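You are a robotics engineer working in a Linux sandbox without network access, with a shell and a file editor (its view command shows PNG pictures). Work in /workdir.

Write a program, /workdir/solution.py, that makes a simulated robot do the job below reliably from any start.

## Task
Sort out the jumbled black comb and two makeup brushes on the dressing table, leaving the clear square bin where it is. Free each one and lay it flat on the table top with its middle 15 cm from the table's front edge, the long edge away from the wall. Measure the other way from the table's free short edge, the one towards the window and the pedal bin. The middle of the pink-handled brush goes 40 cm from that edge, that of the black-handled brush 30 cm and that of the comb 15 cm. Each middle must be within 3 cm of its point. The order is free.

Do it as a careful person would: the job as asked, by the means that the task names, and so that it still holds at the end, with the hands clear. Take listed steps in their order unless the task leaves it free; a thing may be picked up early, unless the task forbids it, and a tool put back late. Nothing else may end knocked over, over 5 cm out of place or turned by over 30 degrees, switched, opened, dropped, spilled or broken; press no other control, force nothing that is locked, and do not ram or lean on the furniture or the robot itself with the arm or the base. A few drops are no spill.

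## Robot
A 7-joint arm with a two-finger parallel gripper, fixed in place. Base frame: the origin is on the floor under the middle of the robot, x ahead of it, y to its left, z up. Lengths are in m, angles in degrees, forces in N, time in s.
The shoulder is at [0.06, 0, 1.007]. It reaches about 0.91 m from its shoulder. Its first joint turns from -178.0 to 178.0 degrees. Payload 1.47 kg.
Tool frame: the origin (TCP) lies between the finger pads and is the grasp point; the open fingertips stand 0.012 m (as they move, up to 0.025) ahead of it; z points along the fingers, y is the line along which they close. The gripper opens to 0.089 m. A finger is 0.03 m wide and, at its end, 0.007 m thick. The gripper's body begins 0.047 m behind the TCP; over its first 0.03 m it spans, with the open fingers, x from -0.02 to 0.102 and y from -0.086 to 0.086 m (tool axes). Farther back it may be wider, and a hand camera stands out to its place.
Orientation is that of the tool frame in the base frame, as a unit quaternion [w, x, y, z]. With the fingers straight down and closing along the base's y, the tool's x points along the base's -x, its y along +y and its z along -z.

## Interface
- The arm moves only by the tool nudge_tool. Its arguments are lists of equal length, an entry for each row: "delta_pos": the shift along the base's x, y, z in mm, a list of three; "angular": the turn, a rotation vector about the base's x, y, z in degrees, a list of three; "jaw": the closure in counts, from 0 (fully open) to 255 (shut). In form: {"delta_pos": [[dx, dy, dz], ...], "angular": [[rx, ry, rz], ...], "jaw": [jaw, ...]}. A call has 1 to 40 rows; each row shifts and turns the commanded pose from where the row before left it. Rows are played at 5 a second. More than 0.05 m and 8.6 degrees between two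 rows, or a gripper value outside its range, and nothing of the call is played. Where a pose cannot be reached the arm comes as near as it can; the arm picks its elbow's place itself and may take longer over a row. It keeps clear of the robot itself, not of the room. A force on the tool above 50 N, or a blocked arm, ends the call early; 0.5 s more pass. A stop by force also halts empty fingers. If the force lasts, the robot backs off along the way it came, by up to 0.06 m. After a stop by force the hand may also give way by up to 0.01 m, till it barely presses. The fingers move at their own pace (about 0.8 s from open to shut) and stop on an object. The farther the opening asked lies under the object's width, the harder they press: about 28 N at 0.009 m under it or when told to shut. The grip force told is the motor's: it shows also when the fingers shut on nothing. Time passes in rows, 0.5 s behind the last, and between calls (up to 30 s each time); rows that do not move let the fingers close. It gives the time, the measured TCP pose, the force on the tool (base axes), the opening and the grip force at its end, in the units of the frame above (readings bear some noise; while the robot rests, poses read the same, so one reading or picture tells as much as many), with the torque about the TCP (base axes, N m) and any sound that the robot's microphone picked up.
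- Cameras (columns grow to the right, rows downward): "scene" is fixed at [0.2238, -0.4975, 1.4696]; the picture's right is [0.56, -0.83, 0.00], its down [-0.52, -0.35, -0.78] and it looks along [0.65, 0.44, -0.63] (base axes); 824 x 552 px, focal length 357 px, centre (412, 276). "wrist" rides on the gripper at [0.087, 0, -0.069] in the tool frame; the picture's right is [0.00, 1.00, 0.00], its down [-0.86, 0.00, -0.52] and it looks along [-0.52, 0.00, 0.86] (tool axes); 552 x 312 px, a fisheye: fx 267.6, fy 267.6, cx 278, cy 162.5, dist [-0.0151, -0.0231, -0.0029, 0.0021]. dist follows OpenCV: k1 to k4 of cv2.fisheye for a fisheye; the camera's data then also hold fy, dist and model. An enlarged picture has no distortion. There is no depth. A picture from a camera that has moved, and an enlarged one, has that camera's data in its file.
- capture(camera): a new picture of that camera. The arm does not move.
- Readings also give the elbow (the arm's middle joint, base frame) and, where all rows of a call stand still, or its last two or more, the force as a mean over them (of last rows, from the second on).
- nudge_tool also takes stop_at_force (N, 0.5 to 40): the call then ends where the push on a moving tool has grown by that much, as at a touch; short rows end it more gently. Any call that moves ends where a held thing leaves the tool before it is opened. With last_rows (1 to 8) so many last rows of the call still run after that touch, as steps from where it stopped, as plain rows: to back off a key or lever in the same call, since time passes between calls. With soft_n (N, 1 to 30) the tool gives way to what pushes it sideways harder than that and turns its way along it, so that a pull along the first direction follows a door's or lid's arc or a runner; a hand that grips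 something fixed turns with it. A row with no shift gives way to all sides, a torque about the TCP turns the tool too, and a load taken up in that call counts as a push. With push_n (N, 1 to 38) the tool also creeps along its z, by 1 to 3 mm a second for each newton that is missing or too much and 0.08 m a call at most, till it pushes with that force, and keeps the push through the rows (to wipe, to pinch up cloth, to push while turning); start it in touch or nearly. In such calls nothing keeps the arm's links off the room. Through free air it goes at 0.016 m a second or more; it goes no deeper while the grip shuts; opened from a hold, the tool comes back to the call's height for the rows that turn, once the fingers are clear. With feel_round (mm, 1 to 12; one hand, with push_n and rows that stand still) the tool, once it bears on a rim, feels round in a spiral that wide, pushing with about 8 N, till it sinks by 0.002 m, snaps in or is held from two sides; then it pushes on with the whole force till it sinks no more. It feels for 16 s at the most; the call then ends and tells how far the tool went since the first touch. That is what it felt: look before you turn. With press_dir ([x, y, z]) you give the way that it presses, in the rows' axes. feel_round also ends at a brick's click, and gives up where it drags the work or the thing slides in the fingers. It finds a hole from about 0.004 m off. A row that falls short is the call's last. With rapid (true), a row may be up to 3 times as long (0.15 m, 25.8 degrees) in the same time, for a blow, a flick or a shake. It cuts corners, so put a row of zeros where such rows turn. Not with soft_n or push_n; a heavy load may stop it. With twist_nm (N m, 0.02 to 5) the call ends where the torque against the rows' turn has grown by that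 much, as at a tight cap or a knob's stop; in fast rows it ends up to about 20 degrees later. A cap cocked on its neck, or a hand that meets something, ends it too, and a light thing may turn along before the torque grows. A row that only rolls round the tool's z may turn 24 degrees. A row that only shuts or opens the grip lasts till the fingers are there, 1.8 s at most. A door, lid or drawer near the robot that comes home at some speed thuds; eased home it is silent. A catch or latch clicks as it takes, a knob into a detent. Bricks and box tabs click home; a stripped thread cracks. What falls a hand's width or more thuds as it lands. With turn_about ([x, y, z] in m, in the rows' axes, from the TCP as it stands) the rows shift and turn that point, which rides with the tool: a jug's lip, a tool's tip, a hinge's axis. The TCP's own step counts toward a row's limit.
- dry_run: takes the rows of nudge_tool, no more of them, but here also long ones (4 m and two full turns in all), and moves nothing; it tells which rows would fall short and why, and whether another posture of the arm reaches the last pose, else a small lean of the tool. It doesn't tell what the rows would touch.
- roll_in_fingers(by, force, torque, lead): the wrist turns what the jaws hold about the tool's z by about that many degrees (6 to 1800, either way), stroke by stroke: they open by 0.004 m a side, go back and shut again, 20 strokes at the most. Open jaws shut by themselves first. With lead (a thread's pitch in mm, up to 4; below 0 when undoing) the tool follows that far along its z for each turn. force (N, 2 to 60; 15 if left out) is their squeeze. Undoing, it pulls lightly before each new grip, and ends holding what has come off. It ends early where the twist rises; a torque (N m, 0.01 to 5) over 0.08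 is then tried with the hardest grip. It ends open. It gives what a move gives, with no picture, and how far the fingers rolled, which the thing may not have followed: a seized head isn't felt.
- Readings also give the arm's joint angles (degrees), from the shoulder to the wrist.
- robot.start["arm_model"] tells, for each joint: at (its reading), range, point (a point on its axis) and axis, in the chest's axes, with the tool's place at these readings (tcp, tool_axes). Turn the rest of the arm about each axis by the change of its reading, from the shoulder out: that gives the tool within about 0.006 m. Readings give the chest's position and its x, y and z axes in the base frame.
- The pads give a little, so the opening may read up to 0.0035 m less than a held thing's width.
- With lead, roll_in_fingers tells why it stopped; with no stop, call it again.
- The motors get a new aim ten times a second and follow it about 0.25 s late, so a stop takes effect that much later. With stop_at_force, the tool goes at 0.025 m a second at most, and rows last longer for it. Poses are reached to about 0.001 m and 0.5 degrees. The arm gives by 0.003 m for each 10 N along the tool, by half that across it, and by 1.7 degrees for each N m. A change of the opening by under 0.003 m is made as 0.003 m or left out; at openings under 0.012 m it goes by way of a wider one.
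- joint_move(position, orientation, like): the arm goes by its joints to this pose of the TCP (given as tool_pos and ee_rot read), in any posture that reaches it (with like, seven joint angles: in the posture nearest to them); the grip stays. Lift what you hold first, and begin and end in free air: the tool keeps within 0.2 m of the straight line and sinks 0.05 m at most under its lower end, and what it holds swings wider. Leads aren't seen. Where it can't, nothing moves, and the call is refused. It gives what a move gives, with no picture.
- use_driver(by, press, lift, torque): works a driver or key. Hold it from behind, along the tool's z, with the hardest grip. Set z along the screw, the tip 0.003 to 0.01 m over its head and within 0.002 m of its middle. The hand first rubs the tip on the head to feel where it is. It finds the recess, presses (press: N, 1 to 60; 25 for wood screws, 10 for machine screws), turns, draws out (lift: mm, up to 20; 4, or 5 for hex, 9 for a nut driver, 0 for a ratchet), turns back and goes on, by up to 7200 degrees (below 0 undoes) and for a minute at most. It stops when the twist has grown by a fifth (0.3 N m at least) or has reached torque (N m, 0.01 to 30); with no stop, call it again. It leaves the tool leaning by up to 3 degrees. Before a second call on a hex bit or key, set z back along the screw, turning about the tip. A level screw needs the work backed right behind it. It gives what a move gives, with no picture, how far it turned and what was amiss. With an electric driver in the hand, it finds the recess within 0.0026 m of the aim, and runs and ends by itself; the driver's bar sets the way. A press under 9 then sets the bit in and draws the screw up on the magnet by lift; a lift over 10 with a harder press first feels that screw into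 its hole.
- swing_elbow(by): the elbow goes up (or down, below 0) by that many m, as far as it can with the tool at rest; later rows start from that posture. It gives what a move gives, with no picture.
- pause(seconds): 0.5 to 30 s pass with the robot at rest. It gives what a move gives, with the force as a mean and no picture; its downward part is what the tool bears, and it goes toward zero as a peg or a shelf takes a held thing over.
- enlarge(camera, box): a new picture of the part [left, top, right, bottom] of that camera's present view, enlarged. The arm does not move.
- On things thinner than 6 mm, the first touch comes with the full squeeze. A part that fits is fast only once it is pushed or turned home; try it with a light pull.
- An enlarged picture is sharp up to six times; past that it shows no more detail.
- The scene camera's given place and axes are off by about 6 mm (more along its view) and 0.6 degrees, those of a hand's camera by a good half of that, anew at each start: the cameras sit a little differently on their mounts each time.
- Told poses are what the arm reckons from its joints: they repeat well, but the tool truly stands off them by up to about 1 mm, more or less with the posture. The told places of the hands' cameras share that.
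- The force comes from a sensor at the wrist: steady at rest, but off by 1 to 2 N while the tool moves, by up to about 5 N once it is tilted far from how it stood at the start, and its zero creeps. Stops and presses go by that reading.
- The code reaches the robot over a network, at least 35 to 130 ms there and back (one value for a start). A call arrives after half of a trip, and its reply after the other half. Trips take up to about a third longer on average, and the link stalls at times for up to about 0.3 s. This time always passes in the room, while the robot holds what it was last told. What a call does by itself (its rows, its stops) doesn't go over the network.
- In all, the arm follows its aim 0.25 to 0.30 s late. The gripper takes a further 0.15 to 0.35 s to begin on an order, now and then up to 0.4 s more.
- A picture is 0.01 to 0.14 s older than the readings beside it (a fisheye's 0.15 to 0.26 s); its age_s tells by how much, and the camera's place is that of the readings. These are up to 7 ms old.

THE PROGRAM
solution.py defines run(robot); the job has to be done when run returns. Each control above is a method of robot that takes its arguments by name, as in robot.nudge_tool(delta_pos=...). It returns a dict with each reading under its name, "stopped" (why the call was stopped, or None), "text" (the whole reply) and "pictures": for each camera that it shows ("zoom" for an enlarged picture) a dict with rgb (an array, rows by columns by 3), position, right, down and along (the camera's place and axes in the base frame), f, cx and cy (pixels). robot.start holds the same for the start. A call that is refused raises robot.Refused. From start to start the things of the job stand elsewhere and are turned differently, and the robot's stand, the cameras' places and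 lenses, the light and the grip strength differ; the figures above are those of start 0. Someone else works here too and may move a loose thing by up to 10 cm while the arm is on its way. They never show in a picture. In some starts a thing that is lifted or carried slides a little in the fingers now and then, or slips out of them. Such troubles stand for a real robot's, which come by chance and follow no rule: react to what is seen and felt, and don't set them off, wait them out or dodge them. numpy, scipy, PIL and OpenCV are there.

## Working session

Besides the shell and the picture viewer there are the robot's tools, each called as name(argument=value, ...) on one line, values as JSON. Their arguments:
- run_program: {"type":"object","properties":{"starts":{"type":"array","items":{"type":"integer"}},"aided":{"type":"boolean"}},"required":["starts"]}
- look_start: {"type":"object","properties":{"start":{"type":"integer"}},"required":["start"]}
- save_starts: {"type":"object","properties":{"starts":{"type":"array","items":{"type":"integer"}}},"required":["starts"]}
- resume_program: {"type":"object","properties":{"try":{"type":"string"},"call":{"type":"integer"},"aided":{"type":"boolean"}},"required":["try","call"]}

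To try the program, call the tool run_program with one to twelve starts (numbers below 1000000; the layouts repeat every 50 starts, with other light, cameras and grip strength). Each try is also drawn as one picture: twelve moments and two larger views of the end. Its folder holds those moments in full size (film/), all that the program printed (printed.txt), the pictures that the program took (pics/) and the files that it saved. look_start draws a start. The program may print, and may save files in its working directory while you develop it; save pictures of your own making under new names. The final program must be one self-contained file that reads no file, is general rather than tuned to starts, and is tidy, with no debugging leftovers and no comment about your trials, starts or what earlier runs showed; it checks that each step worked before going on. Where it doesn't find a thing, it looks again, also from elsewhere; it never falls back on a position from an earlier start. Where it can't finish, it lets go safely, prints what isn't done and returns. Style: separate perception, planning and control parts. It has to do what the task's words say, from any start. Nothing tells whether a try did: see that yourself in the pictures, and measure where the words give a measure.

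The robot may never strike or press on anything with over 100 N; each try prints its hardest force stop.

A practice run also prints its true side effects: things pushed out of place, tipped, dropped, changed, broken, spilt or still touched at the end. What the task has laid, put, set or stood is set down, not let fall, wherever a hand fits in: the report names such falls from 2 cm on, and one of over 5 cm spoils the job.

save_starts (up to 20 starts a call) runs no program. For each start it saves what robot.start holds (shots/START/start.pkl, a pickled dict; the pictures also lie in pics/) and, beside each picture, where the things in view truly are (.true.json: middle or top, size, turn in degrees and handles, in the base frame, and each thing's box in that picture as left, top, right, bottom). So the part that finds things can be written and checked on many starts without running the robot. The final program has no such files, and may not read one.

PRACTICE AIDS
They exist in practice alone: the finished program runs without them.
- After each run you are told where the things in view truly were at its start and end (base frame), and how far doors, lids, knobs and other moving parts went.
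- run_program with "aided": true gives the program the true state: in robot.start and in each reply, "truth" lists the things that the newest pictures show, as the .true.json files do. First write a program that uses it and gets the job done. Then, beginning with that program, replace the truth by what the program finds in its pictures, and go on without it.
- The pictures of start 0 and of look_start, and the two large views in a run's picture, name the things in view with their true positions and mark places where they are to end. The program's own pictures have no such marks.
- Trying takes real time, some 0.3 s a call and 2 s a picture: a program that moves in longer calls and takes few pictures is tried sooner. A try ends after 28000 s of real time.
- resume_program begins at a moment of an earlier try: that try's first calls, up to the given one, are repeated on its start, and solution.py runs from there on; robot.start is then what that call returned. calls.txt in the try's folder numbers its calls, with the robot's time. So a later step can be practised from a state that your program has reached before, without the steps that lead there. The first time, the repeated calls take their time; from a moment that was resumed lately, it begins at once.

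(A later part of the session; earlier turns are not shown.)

```bash
cd /workdir/dev && cat build.sh && wc -l src/* && cat src/00_head.py src/40_job.py
```

```text
#!/bin/bash
cd /workdir; cat dev/src/*.py dev/dev_tail.py $1 > solution.py; python3 -m py_compile solution.py; rm -rf __pycache__
  133 src/00_head.py
  129 src/10_view.py
   91 src/11_table.py
  194 src/12_things.py
  342 src/20_plan.py
  152 src/30_ctrl.py
  228 src/40_job.py
 1269 total
"""Take the comb and the two makeup brushes out of the bin and lay them out on the table.

Parts: shapes and geometry, perception (wrist camera), planning, control, and the job itself.
Lengths are in metres and angles in radians unless a name or a docstring says otherwise.
"""
import itertools
from dataclasses import dataclass
from functools import cached_property

import cv2
import numpy as np
from scipy.spatial.transform import Rotation

# ======================================================================================
# Shapes and geometry
# ======================================================================================

DEG = np.pi / 180
UP = np.array([0.0, 0.0, 1.0])
COMB, PINK, BLACK = "comb", "pink-handled brush", "black-handled brush"

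# Distance of each middle from the table's front edge and from its free short edge.
GOALS = {COMB: (0.15, 0.15), PINK: (0.15, 0.40), BLACK: (0.15, 0.30)}
GOAL_TOLERANCE = 0.03

# A thing's frame lies in its middle, with x along it (to a brush's head) and z upward.
COMB_HALF = np.array([0.0875, 0.02, 0.002])
BRUSH_HALF = 0.0865
BRUSH_PROFILE = np.array([(-0.0865, 0.003), (-0.067, 0.006), (-0.010, 0.0071), (0.008, 0.0071), (0.016, 0.0064),
                          (0.043, 0.011), (0.077, 0.025), (0.0865, 0.010)])  # (x, radius)
FERRULE = (0.010, 0.046)
BRUSH_HEAD_RADIUS = 0.0155  # of the bristles' firm core
BRUSH_REST_HEIGHT, BRUSH_REST_PITCH = 0.011, -3.5 * DEG  # lying on its head and its handle's end
BIN_HALF, BIN_FOOT_HALF, BIN_HEIGHT, BIN_FLOOR = 0.0765, 0.068, 0.054, 0.003

FULL_OPENING = 0.0888
FINGER_HALF_WIDTH, FINGER_TIP_THICKNESS = 0.015, 0.007
CAMERA_PLACE, CAMERA_AXIS = np.array([0.087, 0.0, -0.069]), np.array([-0.518, 0.0, 0.855])
SHOULDER = np.array([0.06, 0.0, 1.007])
FINGERS_DOWN = np.diag([1.0, -1.0, -1.0])


@dataclass(frozen=True, eq=False)
class Pose:
    """A frame: its origin p and its axes, the columns of R."""
    p: np.ndarray
    R: np.ndarray

    def __matmul__(self, other):
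        return Pose(self.p + self.R @ other.p, self.R @ other.R)

    def inverse(self):
        return Pose(-self.R.T @ self.p, self.R.T)

    def to_world(self, points):
        return np.asarray(points) @ self.R.T + self.p

    def to_local(self, points):
        return (np.asarray(points) - self.p) @ self.R

    def shifted(self, by):
        return Pose(self.p + by, self.R)

    def at_height(self, z):
        return self.shifted(UP * (z - self.p[2]))


def unit(v):
    return v / np.maximum(np.linalg.norm(v, axis=-1, keepdims=True), 1e-12)


def wrap(angle):
    return (angle + np.pi) % (2 * np.pi) - np.pi


def heading(v):
    return np.arctan2(v[1], v[0])


def level(angle):
    """The level unit vector with this heading."""
    return np.array([np.cos(angle), np.sin(angle), 0.0])


def turn(axes, angles):
    return Rotation.from_euler(axes, angles).as_matrix()


def turn_between(start, end):
    return Rotation.from_matrix(end @ start.T).as_rotvec()


def brush_radius(x):
    return np.interp(x, *BRUSH_PROFILE.T)


def rest_height(name):
    """Height of a thing's middle over the surface that it lies flat on."""
    return COMB_HALF[2] if name == COMB else BRUSH_REST_HEIGHT


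def rest_pitch(name):
    return 0.0 if name == COMB else BRUSH_REST_PITCH


def fingertip_reach(opening):
    """How far the fingertips stand ahead of the TCP; they swing on a parallel linkage."""
    return np.sqrt(0.055 ** 2 - (0.0355 - (FULL_OPENING - opening) / 2) ** 2) - 0.030


def finger_boxes(opening):
    """The fingers and their links as boxes (low corner, high corner) in the tool frame."""
    tip, boxes = fingertip_reach(opening), []
    for near, far, thick in ((0.0, 0.018, FINGER_TIP_THICKNESS), (0.018, 0.038, 0.014),
                             (0.038, 0.055, 0.026), (0.055, 0.100, 0.043)):
        for inner, outer in ((opening / 2, opening / 2 + thick), (-opening / 2 - thick, -opening / 2)):
            boxes.append([(-FINGER_HALF_WIDTH, inner, tip - far), (FINGER_HALF_WIDTH, outer, tip - near)])
    return np.array(boxes)


def hand_boxes(opening):
    """The fingers, the space between them, the gripper's body and the camera as boxes in the tool frame."""
    body = [[(-FINGER_HALF_WIDTH, -opening / 2, -0.045), (FINGER_HALF_WIDTH, opening / 2, fingertip_reach(opening))],
            [(-0.030, -0.055, -0.075), (0.030, 0.055, -0.045)],
            [(-0.058, -0.055, -0.250), (0.045, 0.055, -0.070)],
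            [(0.065, -0.018, -0.105), (0.114, 0.018, -0.056)]]
    return np.concatenate([finger_boxes(opening), body])


def box_corners(boxes):
    picks = np.array(list(itertools.product((0, 1), repeat=3)))
    return boxes[:, picks, np.arange(3)]


# ======================================================================================
# The job
# ======================================================================================

CLOSE_ENOUGH = 0.018  # a thing farther from its goal is laid again
FAIR_COST = 16.0      # a costlier transfer is only a last resort
PATIENCE = 3          # attempts on a thing before something else is tried
MOST_ROUNDS, MOST_IDLE_ROUNDS = 30, 4
NEAR, MIDDLING, FAR = 0.28, 0.33, 0.42  # distances from which the camera inspects a place


class Job:
    """Looks, moves the topmost misplaced thing to its goal, and looks again till all lie right."""

    def __init__(self, robot):
        self.arm = Arm(robot)
        self.camera = Camera(robot, self.arm)
        self.corner = None     # the table's frame as measured at its free front corner
        self.world = None
        self.looked_at = None  # the middle of the last close look, while nothing was touched since
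        self.doubted = {}      # poses that the look before the grasp did not bear out
        self.fallen = set()    # things that slipped out, and so have yet to be set down
        self.attempts = dict.fromkeys(GOALS, 0)
        self.failed = {name: [] for name in GOALS}

    def run(self):
        self.corner = self.find_table()
        if self.corner is None:
            return
        self.world, idle_rounds = World(self.corner, {}), 0
        for _ in range(MOST_ROUNDS):
            if not self.misplaced():
                self.inspect(np.mean([self.world.goal(name) for name in GOALS], axis=0), MIDDLING)
                if not self.misplaced():
                    return
            if not self.located() and not self.search():
                return
            idle_rounds = 0 if self.move_one() else idle_rounds + 1
            if idle_rounds == MOST_IDLE_ROUNDS:
                return

    def let_go(self):
        """Set down whatever the fingers hold, and take the hand away from it."""
        if self.world is not None and self.arm.holds(self.arm.width):
            set_down(self.arm, self.world.top + fingertip_reach(self.arm.width), self.arm.width + 0.02)
            self.arm.move(above(self.world, self.arm.tool), step=0.015)

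    def misplaced(self):
        return [name for name in GOALS if name in self.fallen or not self.world.is_laid(name, CLOSE_ENOUGH)]

    def located(self):
        """The misplaced things whose places are known: those on top first, the troublesome ones last."""
        names = [name for name in self.misplaced() if name in self.world.things]
        return sorted(names, key=lambda name: (len(self.world.lying_on(name)), self.attempts[name] // PATIENCE))

    def undone(self):
        """Sentences on what is not done."""
        if self.world is None:
            return ["the table's free corner was not found, so nothing was moved"]
        return [f"the {name} was not found" if name not in self.world.things else
                f"the {name} is {100 * self.world.miss(name):.0f} cm from its place"
                + ("" if self.world.lies_flat(name) else " and does not lie flat on the table")
                for name in GOALS if not self.world.is_laid(name, GOAL_TOLERANCE)]

    def find_table(self):
        """Sweep the camera round until the table's corner shows, then measure it from close above."""
        def sweep(*bearings):
            return self.camera.views_from(
                viewing_pose(SHOULDER + 0.62 * level(bearing * DEG) - 0.25 * UP, 0.54, 42 * DEG) for bearing in bearings)

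        views = self.camera.calibrate(sweep(45, 15, -15, -45))
        for more in ((), (-30, 0, 30), (75, 60), (-60, -75)):
            views += sweep(*more)
            guess = guess_table(views)
            if guess is not None:
                poses = [viewing_pose(guess.to_world([0.07, y, 0.0]), 0.38, 31 * DEG) for y in (0.08, 0.27)]
                table = measure_table(self.camera.views_from(poses), guess)
                if table is not None:
                    return table
        return None

    def search(self):
        """Look over the whole table for the missing things; tell whether one was found."""
        table, tried = self.world.table, []

        def allowed(points):
            x, y, _ = table.to_local(points).T
            untried = [np.linalg.norm((points - place)[:, :2], axis=1) > 0.1 for place in tried]
            return np.all([x > -0.03, x < 0.6, y > 0.0, np.linalg.norm(points - SHOULDER, axis=1) < 1.0] + untried, axis=0)

        for depth, stops in ((0.2, (0.3, 0.55, 0.8)), (0.1, (0.9, 0.65, 0.4, 0.15)), (0.35, (0.2, 0.45, 0.7))):
            views = self.camera.views_from(viewing_pose(table.to_world([depth, y, 0.0]), 0.48, 38 * DEG) for y in stops)
            masks = [np.float32(view.clear) for view in views]
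            tried.clear()
            for _ in range(2):
                guesses = [find_thing(name, views, masks, self.world.top, allowed) for name in self.misplaced()]
                DBG.extend(('search', *g) for g in guesses)
                pose, fits = max(guesses, key=lambda guess: guess[1].mean() + guess[1].max())
                if fits.max() < 0.3:
                    break
                if fits.max() > 0.55:
                    self.inspect(pose.p)
                else:  # a doubtful place may lie among tall things, so the hand stays well above it
                    self.inspect(pose.p, FAR)
                    self.looked_at = None
                if self.located() or not self.misplaced():
                    return True
                tried.append(pose.p)
        return False

    def inspect(self, place, distance=NEAR):
        """Look closely at a place from three sides and note what is there now.

        Heights are taken over the table top as these same views show it, which cancels their error.
        """
        world = self.world
        self.looked_at = np.r_[place[:2], world.top + 0.03]
        views = self.camera.views_from(close_viewing_poses(self.looked_at, distance), enlarged=True)
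        top = find_top_near(views, self.corner.p[2], place)
        world.table = self.corner.at_height((self.corner.p[2] + top) / 2)
        world.things = {name: pose for name, pose in world.things.items() if not self.in_sight(pose.p, 0.15)}
        for name, pose in find_things(views, top, lambda points: self.in_sight(points, 0.2)).items():
            world.things[name] = pose.shifted(UP * (world.top - top))
        if found := find_bin(views, top, place):
            world.bin = found.at_height(world.top)

    def in_sight(self, points, radius):
        return self.looked_at is not None and np.linalg.norm((points - self.looked_at)[..., :2], axis=-1) < radius

    def lies_free(self, name):
        """Whether a misplaced thing has nothing on it, by a close look that still holds."""
        for distance in (NEAR, MIDDLING):
            pose = self.world.things.get(name)
            if pose is not None and (self.world.bin is None or not self.in_sight(pose.p, 0.06)):
                self.inspect(pose.p, distance)
        return name in self.located() and not self.world.lying_on(name)

    def move_one(self):
        """Lay one thing at its goal, or else draw one into the open; tell whether either was tried."""
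        stuck = []
        for name in filter(self.lies_free, self.located()):
            if len(self.failed[name]) < PATIENCE and self.try_transfer(name, FAIR_COST):
                return True
            stuck.append(name)
        for name in filter(self.lies_free, stuck):
            if self.try_shove(name) or self.try_transfer(name, np.inf):
                return True
        self.looked_at = None
        return False

    def try_transfer(self, name, most_cost):
        for transfer in plan_transfers(self.world, name, self.failed[name])[:60:4]:
            if transfer.cost > most_cost:
                break
            hover, path = above(self.world, transfer.grasp.tool), plan_carry(self.world, transfer)
            if self.arm.reaches(hover, transfer.grasp.tool, *path[::4], transfer.release):
                if self.approach(name, hover, transfer.grasp.opening):
                    self.carry_out(transfer, hover, path)
                return True
        return False

    def try_shove(self, name):
        for shove in plan_shoves(self.world, name)[:30:3]:
            hover = above(self.world, shove.tool)
            if self.arm.reaches(hover, shove.tool, shove.tool.shifted(shove.shift)):
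                if self.approach(name, hover, FULL_OPENING):
                    print(f"The {name} cannot be taken where it lies; drawing it into the open.")
                    self.arm.set_opening(0.0)
                    draw_along(self.arm, shove)
                    self.arm.move(self.arm.tool.at_height(hover.p[2]), step=0.01)
                    self.failed[name].clear()
                    self.inspect(self.arm.tool.p)
                return True
        return False

    def approach(self, name, hover, opening):
        """Bring the hand over a thing; tell whether it got there and the thing has not moved."""
        self.looked_at = None
        self.attempts[name] += 1
        self.arm.set_opening(opening)
        return self.arm.move(hover) and self.still_there(name)

    def still_there(self, name):
        """Whether the thing is where it was seen, by a last look or else by two close looks."""
        pose, doubted = self.world.things[name], self.doubted.pop(name, None)
        if shows_at(self.camera.view(), name, pose) or doubted and np.linalg.norm(doubted.p - pose.p) < 0.004:
            return True
        self.doubted[name] = pose
        return False

    def carry_out(self, transfer, hover, path):
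        """Take a thing, carry it and lay it down; after any mishap, look where it has got to."""
        arm, world, name, grasp = self.arm, self.world, transfer.name, transfer.grasp
        self.fallen.discard(name)
        if not take(arm, grasp):
            print(f"The {name} was not gripped; looking again.")
            self.failed[name].append(grasp)
            arm.set_opening(grasp.opening)
            arm.move(arm.tool.at_height(hover.p[2]), step=0.01)
            return
        arrived = (arm.move(path[0], step=0.005, stop_at_force=12) and arm.holds(grasp.width)
                   and arm.move(*path[1:]))
        place = (arm.tool @ transfer.held).p
        if arm.holds(grasp.width):
            set_down(arm, transfer.release.p[2], grasp.opening)
        else:
            print(f"The {name} slipped out of the fingers; looking for it.")
            arrived = False
            self.fallen.add(name)
            arm.set_opening(grasp.opening)
        del world.things[name]
        arm.move(above(world, arm.tool), step=0.015)
        if arrived and shows_at(self.camera.view(), name, transfer.lying):
            world.things[name] = transfer.lying
        else:
            self.inspect(place)


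def run(robot):
    job = Job(robot)
    try:
        job.run()
    except robot.Refused as refusal:
        print(f"The robot refused a call: {refusal}")
        job.let_go()
    undone = job.undone()
    print("Not done: " + "; ".join(undone) + "." if undone else "The comb and both brushes lie at their places.")
```

```bash
cd /workdir/dev && cat src/30_ctrl.py; cat dev_tail.py; cat ed.py
```

```text
# ======================================================================================
# Control
# ======================================================================================


class Arm:
    """Moves the tool and the fingers and keeps the newest readings."""

    def __init__(self, robot):
        self.robot = robot
        self.reading = robot.start
        self.jaw = self.counts(self.width)

    @staticmethod
    def counts(opening):
        return int(np.clip(round(254 * (1 - opening / FULL_OPENING)), 0, 255))

    @property
    def tool(self):
        w, x, y, z = self.reading["ee_rot"]
        return Pose(np.array(self.reading["tool_pos"]), Rotation.from_quat([x, y, z, w]).as_matrix())

    @property
    def width(self):
        return self.reading["width"]

    def rows(self, waypoints, step, angle_step):
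        """Shifts (mm) and turns (degrees) that lead through the waypoints."""
        path, twist = [self.tool], -self.reading["joint angles"][6] * DEG
        for waypoint in waypoints:
            path += tool_path(path[-1], waypoint, step, angle_step, twist)
            twist = None
        return ([((b.p - a.p) * 1000).tolist() for a, b in zip(path, path[1:])],
                [(turn_between(a.R, b.R) / DEG).tolist() for a, b in zip(path, path[1:])])

    def reaches(self, *waypoints):
        shifts, turns = self.rows(waypoints, 0.15, 25 * DEG)
        try:
            reply = self.robot.dry_run(delta_pos=shifts, angular=turns, jaw=[self.jaw] * len(shifts))
        except self.robot.Refused:
            return False
        return "fall short" not in reply["text"]

    def move(self, *waypoints, step=0.04, angle_step=8 * DEG, **options):
        """Go through the waypoints; tell whether the tool got to the last one unhindered."""
        shifts, turns = self.rows(waypoints, step, angle_step)
        for i in range(0, len(shifts), 40):
            part = slice(i, i + 40)
            self.reading = self.robot.nudge_tool(delta_pos=shifts[part], angular=turns[part],
                                                 jaw=[self.jaw] * len(shifts[part]), **options)
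            if self.reading["stopped"]:
                return False
        return np.linalg.norm(self.tool.p - waypoints[-1].p) < 0.008

    def swing_to(self, pose):
        """Rise to a pose's height and go there by the joints, ending with the elbow up."""
        if self.tool.p[2] < pose.p[2] - 0.05:
            self.move(self.tool.at_height(pose.p[2]))
        x, y, z, w = Rotation.from_matrix(pose.R).as_quat().tolist()
        like = [float(heading(pose.p - SHOULDER) / DEG), 20, 0, 100, 0, 30, float(-lean_and_twist(pose)[1] / DEG)]
        try:
            self.reading = self.robot.joint_move(position=pose.p.tolist(), orientation=[w, x, y, z], like=like)
        except self.robot.Refused:
            return self.move(pose)
        return not self.reading["stopped"]

    def set_opening(self, opening):
        self.jaw = self.counts(opening)
        self.reading = self.robot.nudge_tool(delta_pos=[[0, 0, 0]], angular=[[0, 0, 0]], jaw=[self.jaw])

    def holds(self, width):
        """Whether the fingers press on something of about this width."""
        return abs(self.width - width) < 0.006 and self.reading["grasp_force"] > 5

    def feel_down(self, z, force):
        """Creep down towards height z; tell whether something stopped the tool with this force."""
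        self.move(self.tool.at_height(z), step=0.001, stop_at_force=force)
        return bool(self.reading["stopped"])

    def rest(self):
        self.reading = self.robot.pause(seconds=0.6)


class Camera:
    """Takes views with the wrist camera while the arm is at rest."""

    def __init__(self, robot, arm):
        self.robot, self.arm = robot, arm
        self.mount_error = np.zeros(3)
        rows, columns = robot.start["pictures"]["wrist"]["rgb"].shape[:2]
        self.middle_box = [(columns - rows) // 2, 0, (columns + rows) // 2, rows]

    def view(self, enlarged=False):
        self.arm.rest()
        if enlarged:
            picture = self.robot.enlarge(camera="wrist", box=self.middle_box)["pictures"]["zoom"]
        else:
            picture = self.robot.capture(camera="wrist")["pictures"]["wrist"]
        return View(picture, self.arm.tool, self.arm.width, self.mount_error)

    def views_from(self, poses, enlarged=False):
        """A view from each of these tool poses, with the fingers open and so out of the way."""
        if self.arm.jaw > 0:
            self.arm.set_opening(FULL_OPENING)
        views = []
        for pose in poses:
            self.arm.swing_to(pose)
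            views.append(self.view(enlarged))
        return views

    def calibrate(self, views):
        """Learn how the camera sits on its mount from these views, and give them corrected."""
        self.mount_error = self.mount_error + np.median([find_mount_error(view) for view in views], axis=0)
        return [View(view.picture, view.tool, view.opening, self.mount_error) for view in views]


def take(arm, grasp):
    """Come down around a thing and shut the fingers on it; tell whether it is held."""
    if not arm.move(grasp.tool.shifted(0.02 * UP), step=0.004, stop_at_force=5):
        return False
    if grasp.by_touch:
        # The fingertips swing downward as they shut, so they start that much over the surface.
        swing = hand_bottom(grasp.tool, grasp.opening) - hand_bottom(grasp.tool, grasp.width)
        arm.move(grasp.tool.shifted(0.004 * UP), step=0.002, stop_at_force=4)
        arm.feel_down(grasp.tool.p[2] - swing - 0.006, 3)
        arm.move(arm.tool.shifted(UP * max(swing, 0.0005)), step=0.002)
    else:
        arm.move(grasp.tool, step=0.002, stop_at_force=4)
    if arm.tool.p[2] > grasp.tool.p[2] + (0.010 if grasp.by_touch else 0.005):
        return False
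    arm.set_opening(max(grasp.width - 0.012, 0.0))
    return arm.holds(grasp.width)


def draw_along(arm, shove):
    """Put the shut fingertips on a thing and draw it over the table with a light push."""
    z = shove.tool.p[2]
    if arm.move(shove.tool.at_height(z + 0.012), step=0.004, stop_at_force=4) and arm.feel_down(z - 0.006, 3):
        arm.move(arm.tool.shifted(shove.shift), step=0.004, push_n=4, press_dir=[0, 0, -1])


def set_down(arm, z, opening):
    """Lower a held thing until it or the fingertips touch, at about TCP height z, and let go."""
    if arm.tool.p[2] > z + 0.012:
        arm.move(arm.tool.at_height(z + 0.010), step=0.003, stop_at_force=4)
    arm.feel_down(z - 0.008, 3)
    if arm.tool.p[2] > z + 0.005:  # it hangs askew: a little more push brings it level
        arm.feel_down(z, 6)
    arm.set_opening(arm.width + 0.006)
    arm.set_opening(opening)



# ---- development only ----
import pickle, time
DBG=[];LOG=[];_run=run;_out=open('trace.txt','w')
def tr(*a): print(*a,file=_out,flush=True)
def fmt(x):
    if isinstance(x,Pose): r=pose_row(x);return '[%.3f %.3f %.4f y%.0f p%.0f r%.0f]'%(*r[:3],*(r[3:]/DEG))
    if isinstance(x,np.ndarray): return str(x.round(3).tolist() if x.dtype==float else x.astype(float).round(2).tolist())
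    if isinstance(x,(float,np.floating)): return '%.3f'%x
    if isinstance(x,tuple): return ' '.join(map(fmt,x))
    return str(x)
def flush():
    for d in DBG: tr('   ',fmt(d))
    DBG.clear()
def hook(cls,name,after):
    f=getattr(cls,name)
    def g(self,*a,**k):
        r=f(self,*a,**k);after(self,r,*a,**k);return r
    setattr(cls,name,g)
def _v(self,v,*a,**k):
    flush();LOG.append(dict(tag='',pic=v.picture,p=v.tool.p,R=v.tool.R,w=v.opening,e=self.mount_error));tr('view',len(LOG)-1,'t',self.arm.reading['clock'],self.arm.reading['joint angles'])
hook(Camera,'view',_v)
def _m(self,ok,*w,**k):
    flush();r=self.reading;tr('move',k,'t',r['clock'],ok,'z',r['tool_pos'][2],'off',((self.tool.p-w[-1].p)*1e3).round(1),'w',r['width'],r['grasp_force'],r['force'],(r['stopped'] or '')[:60],r.get('sound',''))
hook(Arm,'move',_m)
hook(Arm,'set_opening',lambda s,r,o:tr('jaw %.4f'%o,s.width,s.reading['grasp_force'],s.reading['force'],(s.reading['stopped'] or '')[:60]))
_co=Job.carry_out
def co(self,t,h,p):
    flush();g=t.grasp;tr('TRANSFER',t.name,'cost %.1f %.1f'%(g.cost,t.cost),'held',fmt(t.held.p),fmt(t.held.R[:,0]),'open %.3f'%g.opening,g.by_touch,'spare %.3f %.3f'%(spare_reach(g.tool),spare_reach(t.release)),'clear %.4f'%hand_clearance(g.tool,g.opening,self.world.obstacles(t.name)),'rel z %.4f'%t.release.p[2],'lean',fmt(np.linalg.norm(lean_and_twist(g.tool)[0])/DEG))
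    self.arm.current=t
    return _co(self,t,h,p)
Job.carry_out=co
def _u(self,r):
    flush()
    if self.world: tr('TABLE',fmt(self.world.table),'mount',fmt(self.camera.mount_error))
hook(Job,'undone',_u)
def run(robot):
    try: _run(robot)
    finally: flush();pickle.dump(LOG,open('log.pkl','wb'))
def edit(p,*pairs):
    p='/workdir/dev/src/'+p
    s=open(p).read()
    for a,b in pairs:
        assert s.count(a)==1,(p,a,s.count(a))
        s=s.replace(a,b)
    open(p,'w').write(s)
```

```bash
cd /workdir/dev && cat src/10_view.py src/11_table.py src/12_things.py
```

```text
# ======================================================================================
# Perception
# ======================================================================================


def blur(image, sigma):
    return cv2.GaussianBlur(image, (0, 0), sigma)


def ramp(value, low, high):
    return np.clip((value - low) / (high - low), 0, 1)


def sample(image, pixels):
    """The image's values at pixels (rows by columns by 2); zero outside it."""
    return cv2.remap(image, pixels.astype(np.float32), None, cv2.INTER_LINEAR)


def climb(score, seeds, steps, rounds, keep, brood, shrink=0.75):
    """Improve parameter rows by random steps that shrink; gives the rows and scores, best first.

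    The best seeds each found a line of descent, so that rival readings of a picture all get
    their chance.
    """
    random = np.random.default_rng(0)
    rows = seeds[np.argsort(-score(seeds))[:keep]]
    for i in range(rounds):
        noise = random.normal(size=(len(rows), brood, rows.shape[1])) * steps * shrink ** i
        noise *= random.random(noise.shape) < 0.6
        noise[:, 0] = 0
        trials = rows[:, None] + noise
        scores = score(trials.reshape(-1, rows.shape[1])).reshape(len(rows), brood)
        rows = trials[np.arange(len(rows)), scores.argmax(axis=1)]
    order = np.argsort(-scores.max(axis=1))
    return rows[order], scores.max(axis=1)[order]


class View:
    """A picture of the wrist camera with its geometry and its lighting-independent features."""

    def __init__(self, picture, tool, opening, mount_error):
        self.picture, self.tool, self.opening = picture, tool, opening
        self.camera = Pose(np.asarray(picture["position"]) + tool.R @ mount_error,
                           np.column_stack([picture["right"], picture["down"], picture["along"]]))
        self.centre = np.array([picture["cx"], picture["cy"]], np.float32)
        self.fisheye = picture.get("model") == "fisheye"
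        rgb = np.asarray(picture["rgb"], np.float32)
        self.clear = self.clear_part(rgb.shape[:2])
        self.light = np.log(blur(rgb.mean(axis=2), 0.7) + 8)
        red, green, blue = cv2.split(np.log(blur(rgb, 1.0) + 8))
        self.redness, self.yellowness = (tint - np.median(tint[self.clear]) for tint in (red - green, green - blue))

    def radius(self, angle):
        """Distance from the picture's centre of a ray at this angle to the camera's axis."""
        if not self.fisheye:
            return self.picture["f"] * np.tan(np.minimum(angle, 1.5))
        square, (k1, k2, k3, k4) = np.minimum(angle, 1.4) ** 2, map(float, self.picture["dist"])
        return self.picture["f"] * angle * (1 + square * (k1 + square * (k2 + square * (k3 + square * k4))))

    def project(self, points):
        local = (np.asarray(points, np.float32) - np.float32(self.camera.p)) @ np.float32(self.camera.R)
        off = np.sqrt(local[..., 0] ** 2 + local[..., 1] ** 2) + 1e-9
        return self.centre + local[..., :2] * (self.radius(np.arctan2(off, local[..., 2])) / off)[..., None]

    def at_height(self, pixels, z):
        """The points at height z that these pixels look at."""
        off, angles = pixels - self.centre, np.linspace(0, 1.4, 200)
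        angle = np.interp(np.linalg.norm(off, axis=-1, keepdims=True), self.radius(angles), angles)
        rays = np.concatenate([unit(off) * np.sin(angle), np.cos(angle)], axis=-1) @ self.camera.R.T
        return self.camera.p + rays * ((z - self.camera.p[2]) / np.minimum(rays[..., 2], -0.05))[..., None]

    def clear_part(self, shape):
        """The pixels that show neither the hand nor the dark rim of the lens."""
        mask = np.full(shape, 0 if self.fisheye else 1, np.uint8)
        cv2.circle(mask, tuple(int(c) for c in self.centre), int(self.radius(1.02)), 1, -1)
        for corners in self.project(self.tool.to_world(box_corners(finger_boxes(self.opening)))):
            cv2.fillConvexPoly(mask, cv2.convexHull(np.int32(corners)), 0)
        return cv2.erode(mask, np.ones((7, 7), np.uint8), borderValue=0) > 0

    @cached_property
    def colours(self):
        """How much each pixel looks dark, pink, gold and brown, from 0 to 1."""
        small = cv2.resize(self.light * self.clear, None, fx=0.125, fy=0.125, interpolation=cv2.INTER_AREA)
        ground = cv2.morphologyEx(small, cv2.MORPH_CLOSE, np.ones((21, 21), np.uint8))
        glint = cv2.getStructuringElement(cv2.MORPH_ELLIPSE, (3, 3) if self.fisheye else (5, 5))
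        matt = cv2.morphologyEx(self.light, cv2.MORPH_OPEN, glint)
        shade = cv2.resize(blur(ground, 2), self.light.shape[::-1]) - matt
        red, yellow = self.redness, self.yellowness
        dark = ramp(shade, 0.1, 0.9) * (1 - ramp(np.hypot(red, yellow), 0.08, 0.18))
        pink = ramp(red - yellow, 0.06, 0.36) * ramp(-yellow, -0.04, 0.02) * ramp(red, 0.02, 0.08)
        gold = ramp(yellow - 0.6 * red, 0.04, 0.22) * ramp(red, -0.04, 0.0)
        brown = ramp(red, 0.03, 0.15) * ramp(yellow, -0.03, 0.02) * ramp(shade, 0.1, 0.4) * (1 - gold)
        return np.dstack([dark, pink, gold, brown]).astype(np.float32)

    @cached_property
    def edges(self):
        """How much each pixel lies on a sharp change of brightness or colour, from 0 to 1."""
        slope = np.linalg.norm([np.gradient(layer) for layer in (self.light, 2 * self.redness, 2 * self.yellowness)],
                               axis=(0, 1))
        return ramp(slope / (blur(slope, 2.5) + 0.01), 0.5, 2.0)

    @cached_property
    def grain(self):
        """The fine pattern of the picture, with the same strength everywhere."""
        detail = blur(self.light, 1.0) - blur(self.light, 5.0)
        return detail / np.sqrt(blur(detail ** 2, 8.0) + 2e-5) * self.clear


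def find_mount_error(view):
    """The camera's offset from its told place (tool frame), from the outline of the open fingers."""
    tip, inner = fingertip_reach(view.opening), view.opening / 2
    outer, x = inner + FINGER_TIP_THICKNESS, FINGER_HALF_WIDTH
    edges = [((x, inner + 0.0015, tip), (x, outer - 0.001, tip), (0.7, 0, 0.7)),
             ((x - 0.004, inner, tip), (0.004 - x, inner, tip), (0, -0.9, 0.5)),
             ((-x, inner, tip - 0.005), (-x, inner, tip - 0.018), (-0.5, -0.9, 0)),
             ((x, outer, tip - 0.003), (x, outer, tip - 0.014), (0.5, 0.9, 0))]
    points = np.concatenate([np.linspace(a, b, 8) * (1, side, 1) for a, b, _ in edges for side in (1, -1)])
    outward = np.concatenate([np.tile(n, (8, 1)) * (1, side, 1) for _, _, n in edges for side in (1, -1)])
    grey = np.exp(view.light)

    def score(errors):
        inside, outside = (sample(grey, view.project(view.tool.to_world(points + gap * outward - errors[:, None])))
                           for gap in (-0.0006, 0.0006))
        return np.sqrt(np.maximum(outside - inside, 0) * (inside > 0)).mean(axis=1)

    seeds = np.array(list(itertools.product(np.arange(-0.018, 0.0181, 0.0012), repeat=3)))
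    return climb(score, seeds, 0.0006, rounds=8, keep=10, brood=40)[0][0]


def level_grid(frame, xs, ys):
    """Points of a frame's x-y plane, with xs down the rows and ys along the columns."""
    x, y = np.meshgrid(xs, ys, indexing="ij")
    return frame.to_world(np.dstack([x, y, np.zeros_like(x)]))


def find_surface_height(views, grid, span, step):
    """The height, within span of the grid's, at which the views agree best on its pattern."""
    lifts, scores = np.arange(-span, span + step / 2, step), []
    for lift in lifts:
        patterns = [sample(view.grain, view.project(grid + lift * UP)) for view in views]
        scores.append(sum(np.sum(a * b) for a, b in itertools.combinations(patterns, 2)))
    return grid[0, 0, 2] + lifts[np.argmax(scores)]


def find_top_near(views, top, place):
    """The height of the table top around a place, given that it is about top."""
    span = np.arange(-0.15, 0.15, 0.0015)
    return find_surface_height(views, level_grid(Pose(place, np.eye(3)).at_height(top), span, span), 0.01, 0.0005)


def edge_strength(contrast):
    return np.tanh(np.abs(contrast) / 0.12)


def edge_start(edges, length):
    """How well an edge begins at each cell and runs on for length cells along its row."""
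    ahead = cv2.blur(edges, (length, 1), anchor=(0, 0), borderType=cv2.BORDER_CONSTANT)
    behind = cv2.blur(edges, (30, 1), anchor=(29, 0), borderType=cv2.BORDER_CONSTANT)
    return np.maximum(ahead - np.maximum(behind, 0), 0)


def guess_table(views):
    """The table's frame, roughly: the level surface in view, and the corner of its two edges.

    The robot stands before the front edge, and seen from there the free short edge is the right one.
    """
    span = np.arange(-1.0, 1.0, 0.005)
    height = find_surface_height(views, level_grid(Pose(SHOULDER - 0.25 * UP, np.eye(3)), span[200:], span), 0.16, 0.004)
    best = (-1.0, None)
    for yaw in np.arange(-100, 101) * DEG:
        frame = Pose(height * UP, turn("z", yaw))
        grid = level_grid(frame, np.arange(0.1, 1.2, 0.005), np.arange(-1.1, 1.1, 0.005))
        front = side = seen = 0
        for view in views:
            pixels = view.project(grid)
            clear = cv2.erode(sample(np.float32(view.clear), pixels), np.ones((3, 3))) > 0.99
            across, along = (2 * slope * clear for slope in np.gradient(sample(view.light, pixels)))
            front = front + edge_strength(cv2.blur(across, (15, 1))) - cv2.blur(edge_strength(along), (15, 1))
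            side = side + edge_strength(cv2.blur(along, (1, 15))) - cv2.blur(edge_strength(across), (1, 15))
            seen = seen + np.float32(clear)
        score = edge_start(front / (seen + 0.5), 120) * edge_start((side / (seen + 0.5)).T, 70).T
        score *= np.linalg.norm(grid - SHOULDER, axis=2) < 1.0
        at = np.unravel_index(score.argmax(), score.shape)
        best = max(best, (score[at], Pose(grid[at], frame.R)), key=lambda found: found[0])
    DBG.append(('guess', best[0]))
    return best[1] if best[0] > 0.02 else None


def measure_table(views, table):
    """The table's frame from views from over its corner, or None if the edges are not there."""
    top = level_grid(table, np.arange(0.03, 0.4, 0.002), np.arange(0.03, 0.5, 0.002))
    table = table.at_height(find_surface_height(views, top, 0.02, 0.001))
    edges = [(np.outer(np.linspace(0.01, 0.5, 60), (0, 1, 0)), np.array([1, 0, 0])),
             (np.outer(np.linspace(0.01, 0.3, 60), (1, 0, 0)), np.array([0, 1, 0]))]

    def support(rows):
        axes, shares = turn("z", rows[:, 2:]), []
        for points, inward in edges:
            found = seen = 0
            for view in views:
                inside, outside = (view.project(table.to_world(
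                    (points + gap * inward) @ axes.transpose(0, 2, 1) + rows[:, None] * (1, 1, 0)))
                    for gap in (0.002, -0.002))
                clear = np.minimum(*(sample(np.float32(view.clear), at) for at in (inside, outside))) > 0.99
                contrast = (sample(view.light, inside) - sample(view.light, outside)) * clear
                found = found + edge_strength(cv2.blur(contrast, (7, 1))).sum(axis=1)
                seen = seen + clear.sum(axis=1)
            shares.append(found / (seen + 10))
        return np.array(shares)

    shifts = np.arange(-0.03, 0.031, 0.003)
    seeds = np.array(list(itertools.product(shifts, shifts, np.arange(-3, 3.1, 0.5) * DEG)))
    rows = climb(lambda rows: support(rows).sum(axis=0), seeds, np.array([0.002, 0.002, 0.3 * DEG]),
                 rounds=6, keep=5, brood=40)[0][:1]
    DBG.append(support(rows).ravel())
    if support(rows).min() < 0.35:
        return None
    return table @ Pose(rows[0] * (1, 1, 0), turn("z", rows[0, 2]))


DARK, ROSE, GOLD, BROWN = np.eye(4, dtype=np.float32)
LEAST_FIT = {COMB: 0.45, PINK: 0.5, BLACK: 0.33}


def row_axes(rows):
    """The axes for parameter rows: x, y, z, heading, pitch and roll."""
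    return turn("ZYX", rows[..., 3:])


def pose_row(pose):
    return np.r_[pose.p, Rotation.from_matrix(pose.R).as_euler("ZYX")]


class Outline:
    """A thing as the camera sees it: coloured bands across its axis, and its two ends."""

    def __init__(self, name):
        self.name = name
        if name == COMB:
            self.stations = np.linspace(-0.08, 0.08, 17)
            self.radii = np.full(17, COMB_HALF[1])
            self.tints = np.tile(DARK, (17, 1))
            self.parts = [slice(0, 6), slice(6, 11), slice(11, 17)]
            ends = [((side * COMB_HALF[0], y, 0), side, DARK) for side in (-1, 1) for y in (-0.012, -0.007, 0.007, 0.012)]
        else:
            handle = ROSE if name == PINK else DARK - ROSE
            self.stations = np.r_[np.linspace(-0.08, 0.004, 12), np.linspace(0.016, 0.039, 4),
                                  np.linspace(0.052, 0.07, 3)]
            self.radii = brush_radius(self.stations)
            self.tints = np.array([handle] * 12 + [GOLD] * 4 + [BROWN] * 3)
            self.parts = [slice(0, 6), slice(6, 12), slice(12, 16), slice(16, 19)]
            ends = [end for y in (-1, 1) for end in (((-BRUSH_HALF, 0.001 * y, 0), -1, handle),
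                                                     ((FERRULE[0], 0.0035 * y, 0.0055), -1, GOLD),
                                                     ((FERRULE[1], 0.004 * y, 0.008), -1, BROWN))]
        self.ends, self.end_sides, self.end_tints = map(np.array, zip(*ends))

    def probes(self, gap):
        """Points on the axis, just inside and just outside of both sides, and around the ends."""
        inner, outer = np.maximum(self.radii - gap, 0.4 * self.radii), self.radii + gap
        x, beyond = np.tile(self.stations, 5), np.outer(self.end_sides, (gap, 0, 0))
        bands = np.column_stack([x, np.r_[0 * inner, inner, -inner, outer, -outer], 0 * x])
        return np.concatenate([bands, self.ends - beyond, self.ends + beyond])

    def place(self, points, middles, axes, view):
        """Outline points in the base frame; a round thing turns its outline to face the camera."""
        along = axes[..., 0]
        across = axes[..., 1] if self.name == COMB else unit(np.cross(view.camera.p - middles, along))
        return middles[:, None] + points @ np.stack([along, across, np.cross(along, across)], axis=1)

    def match(self, rows, views, masks, gap):
        """How well each row of parameters fits each view, from about 0 to 1."""
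        axes, count, scores = row_axes(rows), len(self.stations), []
        tints = np.concatenate([self.tints] * 5 + [self.end_tints] * 2)
        for view, mask in zip(views, masks):
            pixels = view.project(self.place(self.probes(gap), rows[:, :3], axes, view))
            values, seen = np.einsum("npc,pc->np", sample(view.colours, pixels), tints), sample(mask, pixels)
            middle, left, right, out_left, out_right = np.split(values[:, :5 * count], 5, axis=1)
            left, right = left - out_left, right - out_right
            bands = 0.25 * (left + right + np.minimum(left, right) + middle - np.maximum(out_left, out_right))
            bands_seen = np.min(np.split(seen[:, :5 * count], 5, axis=1), axis=0)
            ends = np.subtract(*np.split(values[:, 5 * count:], 2, axis=1))
            ends_seen = np.minimum(*np.split(seen[:, 5 * count:], 2, axis=1))
            parts = [(bands[:, part], bands_seen[:, part]) for part in self.parts] + [(ends, ends_seen)]
            shares = np.array([seen.mean(axis=1) for _, seen in parts])
            fits = np.array([(fit * seen).mean(axis=1) for fit, seen in parts]) / (shares + 1e-6)
            scores.append(np.sum(shares * (1.6 * fits - 0.6 * fits ** 2), axis=0)
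                          / (0.7 * shares.sum(axis=0) + 0.3 * len(parts)))
        return np.array(scores)

    def crispness(self, rows, views, masks):
        """How much of the outline falls on sharp edges, which tell a dark thing from its shadow."""
        axes, border = row_axes(rows), self.probes(0.0)[3 * len(self.stations):]
        return np.mean([sample(view.edges * mask, view.project(self.place(border, rows[:, :3], axes, view))).mean(axis=1)
                        for view, mask in zip(views, masks)], axis=0)

    def cover(self, mask, pose, view):
        """Blank the thing out of a mask."""
        x, radius = (COMB_HALF[:2, None] * [(-1, 1), (1, 1)]) if self.name == COMB else BRUSH_PROFILE.T
        border = np.column_stack([np.r_[x, x[::-1]], np.r_[radius, -radius[::-1]], np.zeros(2 * len(x))])
        cv2.fillPoly(mask, np.int32(view.project(self.place(border, pose.p[None], pose.R[None], view))), 0)


OUTLINES = {name: Outline(name) for name in GOALS}


def seed_rows(name, views, masks, top, allowed, count):
    """Random poses that put a telling part of the thing on a pixel of its colour."""
    random, rows = np.random.default_rng(0), [np.zeros((0, 6))]
    tint, low, high = {COMB: (DARK, -0.03, 0.03), PINK: (ROSE, -0.07, 0.0), BLACK: (BROWN, 0.06, 0.07)}[name]
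    for view, mask in zip(views, masks):
        pixels = np.argwhere((view.colours @ tint) * mask > 0.5)[:, ::-1]
        pixels = pixels[allowed(view.at_height(pixels, top + 0.03))]
        if len(pixels) >= 10:
            height = top + rest_height(name) + random.uniform(-0.01, 0.06 if name == COMB else 0.045, count).clip(0)
            points = view.at_height(random.choice(pixels, count), height)
            pitch = random.normal(0, 0.35, count) * (random.random(count) < 0.5)
            row = np.column_stack([points, random.uniform(-np.pi, np.pi, count), pitch, np.zeros(count)])
            row[:, :3] -= random.uniform(low, high, (count, 1)) * row_axes(row)[..., 0]
            rows.append(row)
    return np.concatenate(rows)


def find_thing(name, views, masks, top, allowed):
    """The thing's likeliest pose among the allowed places, and its fit to each view."""
    outline, rolls = OUTLINES[name], name == COMB

    def scorer(gap, sharp=0.0):
        def score(rows):
            height = rows[:, 2] - top
            low_end = height - 0.08 * np.abs(np.sin(rows[:, 4])) - rolls * COMB_HALF[1] * np.abs(np.sin(rows[:, 5]))
            unlikely = 20 * (np.maximum(0.002 - low_end, 0) + np.maximum(height - 0.09, 0)) + 0.3 * rows[:, 5] ** 2
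            fit = outline.match(rows, views, masks, gap).mean(axis=0)
            if sharp:
                fit += sharp * outline.crispness(rows, views, masks)
            return fit - unlikely - ~allowed(rows[:, :3])
        return score

    rows = seed_rows(name, views, masks, top, allowed, 18000 // len(views))
    if not len(rows):
        return None, np.zeros(len(views))
    steps = np.array([0.008, 0.008, 0.008, 0.1, 0.1, 0.08 * rolls])
    rows, _ = climb(scorer(0.007), rows, steps, rounds=9, keep=40, brood=40, shrink=0.85)
    rows, _ = climb(scorer(0.003), rows, steps / 2, rounds=8, keep=8, brood=60, shrink=0.85)
    rows, _ = climb(scorer(0.0015, 1.5), rows, steps / 3, rounds=16, keep=6, brood=100, shrink=0.85)
    return Pose(rows[0, :3], row_axes(rows[0])), outline.match(rows[:1], views, masks, 0.004)[:, 0]


def find_things(views, top, allowed):
    """The poses of the things that at least two of the views show.

    The surest is taken first and blanked out, so that no part of it passes for another thing.
    """
    masks, found = [np.float32(view.clear) for view in views], {}
    while len(found) < len(GOALS):
        guesses = {name: find_thing(name, views, masks, top, allowed) for name in GOALS if name not in found}
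        margins = {name: np.sort(fits)[-2] - LEAST_FIT[name] for name, (_, fits) in guesses.items()}
        name = max(margins, key=margins.get)
        DBG.extend((n, *guesses[n]) for n in guesses if n == name or margins[name] < 0)
        if margins[name] < 0:
            break
        found[name] = settled(name, guesses[name][0], top)
        for view, mask in zip(views, masks):
            OUTLINES[name].cover(mask, found[name], view)
    return found


def settled(name, pose, top):
    """The pose, put exactly at rest on the table top if it is nearly so."""
    _, _, z, yaw, pitch, _ = pose_row(pose)
    if z > top + rest_height(name) + 0.002 or abs(pitch - rest_pitch(name)) > 4 * DEG:
        return pose
    return Pose(pose.p, turn("ZY", [yaw, rest_pitch(name)])).at_height(top + rest_height(name))


def shows_at(view, name, pose):
    """Whether a picture shows the thing within a few millimetres of this pose."""
    outline, mask, row = OUTLINES[name], np.float32(view.clear), pose_row(pose)
    rows, fits = climb(lambda rows: outline.match(rows, [view], [mask], 0.004)[0], np.tile(row, (4, 1)),
                       np.array([0.008, 0.008, 0, 0.06, 0, 0]), rounds=8, keep=4, brood=60)
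    along, across, _ = np.abs(pose.to_local(rows[0, :3]))
    DBG.append(('shows', name, fits[0], along, across, rows[0, 3] - row[3]))
    return fits[0] > 0.35 and along < 0.012 and across < 0.006 and abs(rows[0, 3] - row[3]) < 8 * DEG


def find_bin(views, top, near):
    """The bin's frame from its rim, a thin bluish line around a square, or None."""
    along = np.linspace(-0.06, 0.06, 14)
    outward = np.repeat([level(k * np.pi / 2) for k in range(4)], len(along), axis=0)
    rim = outward * (BIN_HALF - 0.0015) + np.cross(UP, outward) * np.tile(along, 4)[:, None] + UP * (BIN_HEIGHT - 0.001)
    lines = []
    for view in views:
        plain = cv2.dilate(view.colours[..., 1:].sum(axis=2), np.ones((11, 11))) < 0.3
        ridge = sum(weight * (layer - cv2.morphologyEx(layer, cv2.MORPH_OPEN, np.ones((9, 9))))
                    for weight, layer in ((1, blur(view.light, 1.0)), (4, -blur(view.yellowness, 1.0))))
        lines.append(ramp(ridge, 0.03, 0.15) * plain * view.clear)

    def scorer(sigma):
        maps = [blur(line, sigma) - blur(line, 3 * sigma + 4) for line in lines]

        def score(rows):
            points = rim @ turn("z", rows[:, 2:]).transpose(0, 2, 1) + rows[:, None] * (1, 1, 0) + top * UP
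            sides = np.mean([sample(line, view.project(points)) for line, view in zip(maps, views)], axis=0)
            return np.sqrt(np.maximum(sides.reshape(len(rows), 4, -1).mean(axis=2), 0)).mean(axis=1) ** 2
        return score

    shifts = np.arange(-0.16, 0.161, 0.008)
    rows = np.array(list(itertools.product(near[0] + shifts, near[1] + shifts, np.arange(0, 90, 6) * DEG)))
    steps = np.array([0.003, 0.003, 2 * DEG])
    rows, _ = climb(scorer(4.0), rows, steps, rounds=4, keep=20, brood=20)
    rows, scores = climb(scorer(1.0), rows, steps / 2, rounds=6, keep=5, brood=40)
    DBG.append(('bin', rows[0], scores[0]))
    return Pose(np.r_[rows[0, :2], top], turn("z", rows[0, 2])) if scores[0] > 0.12 else None
```

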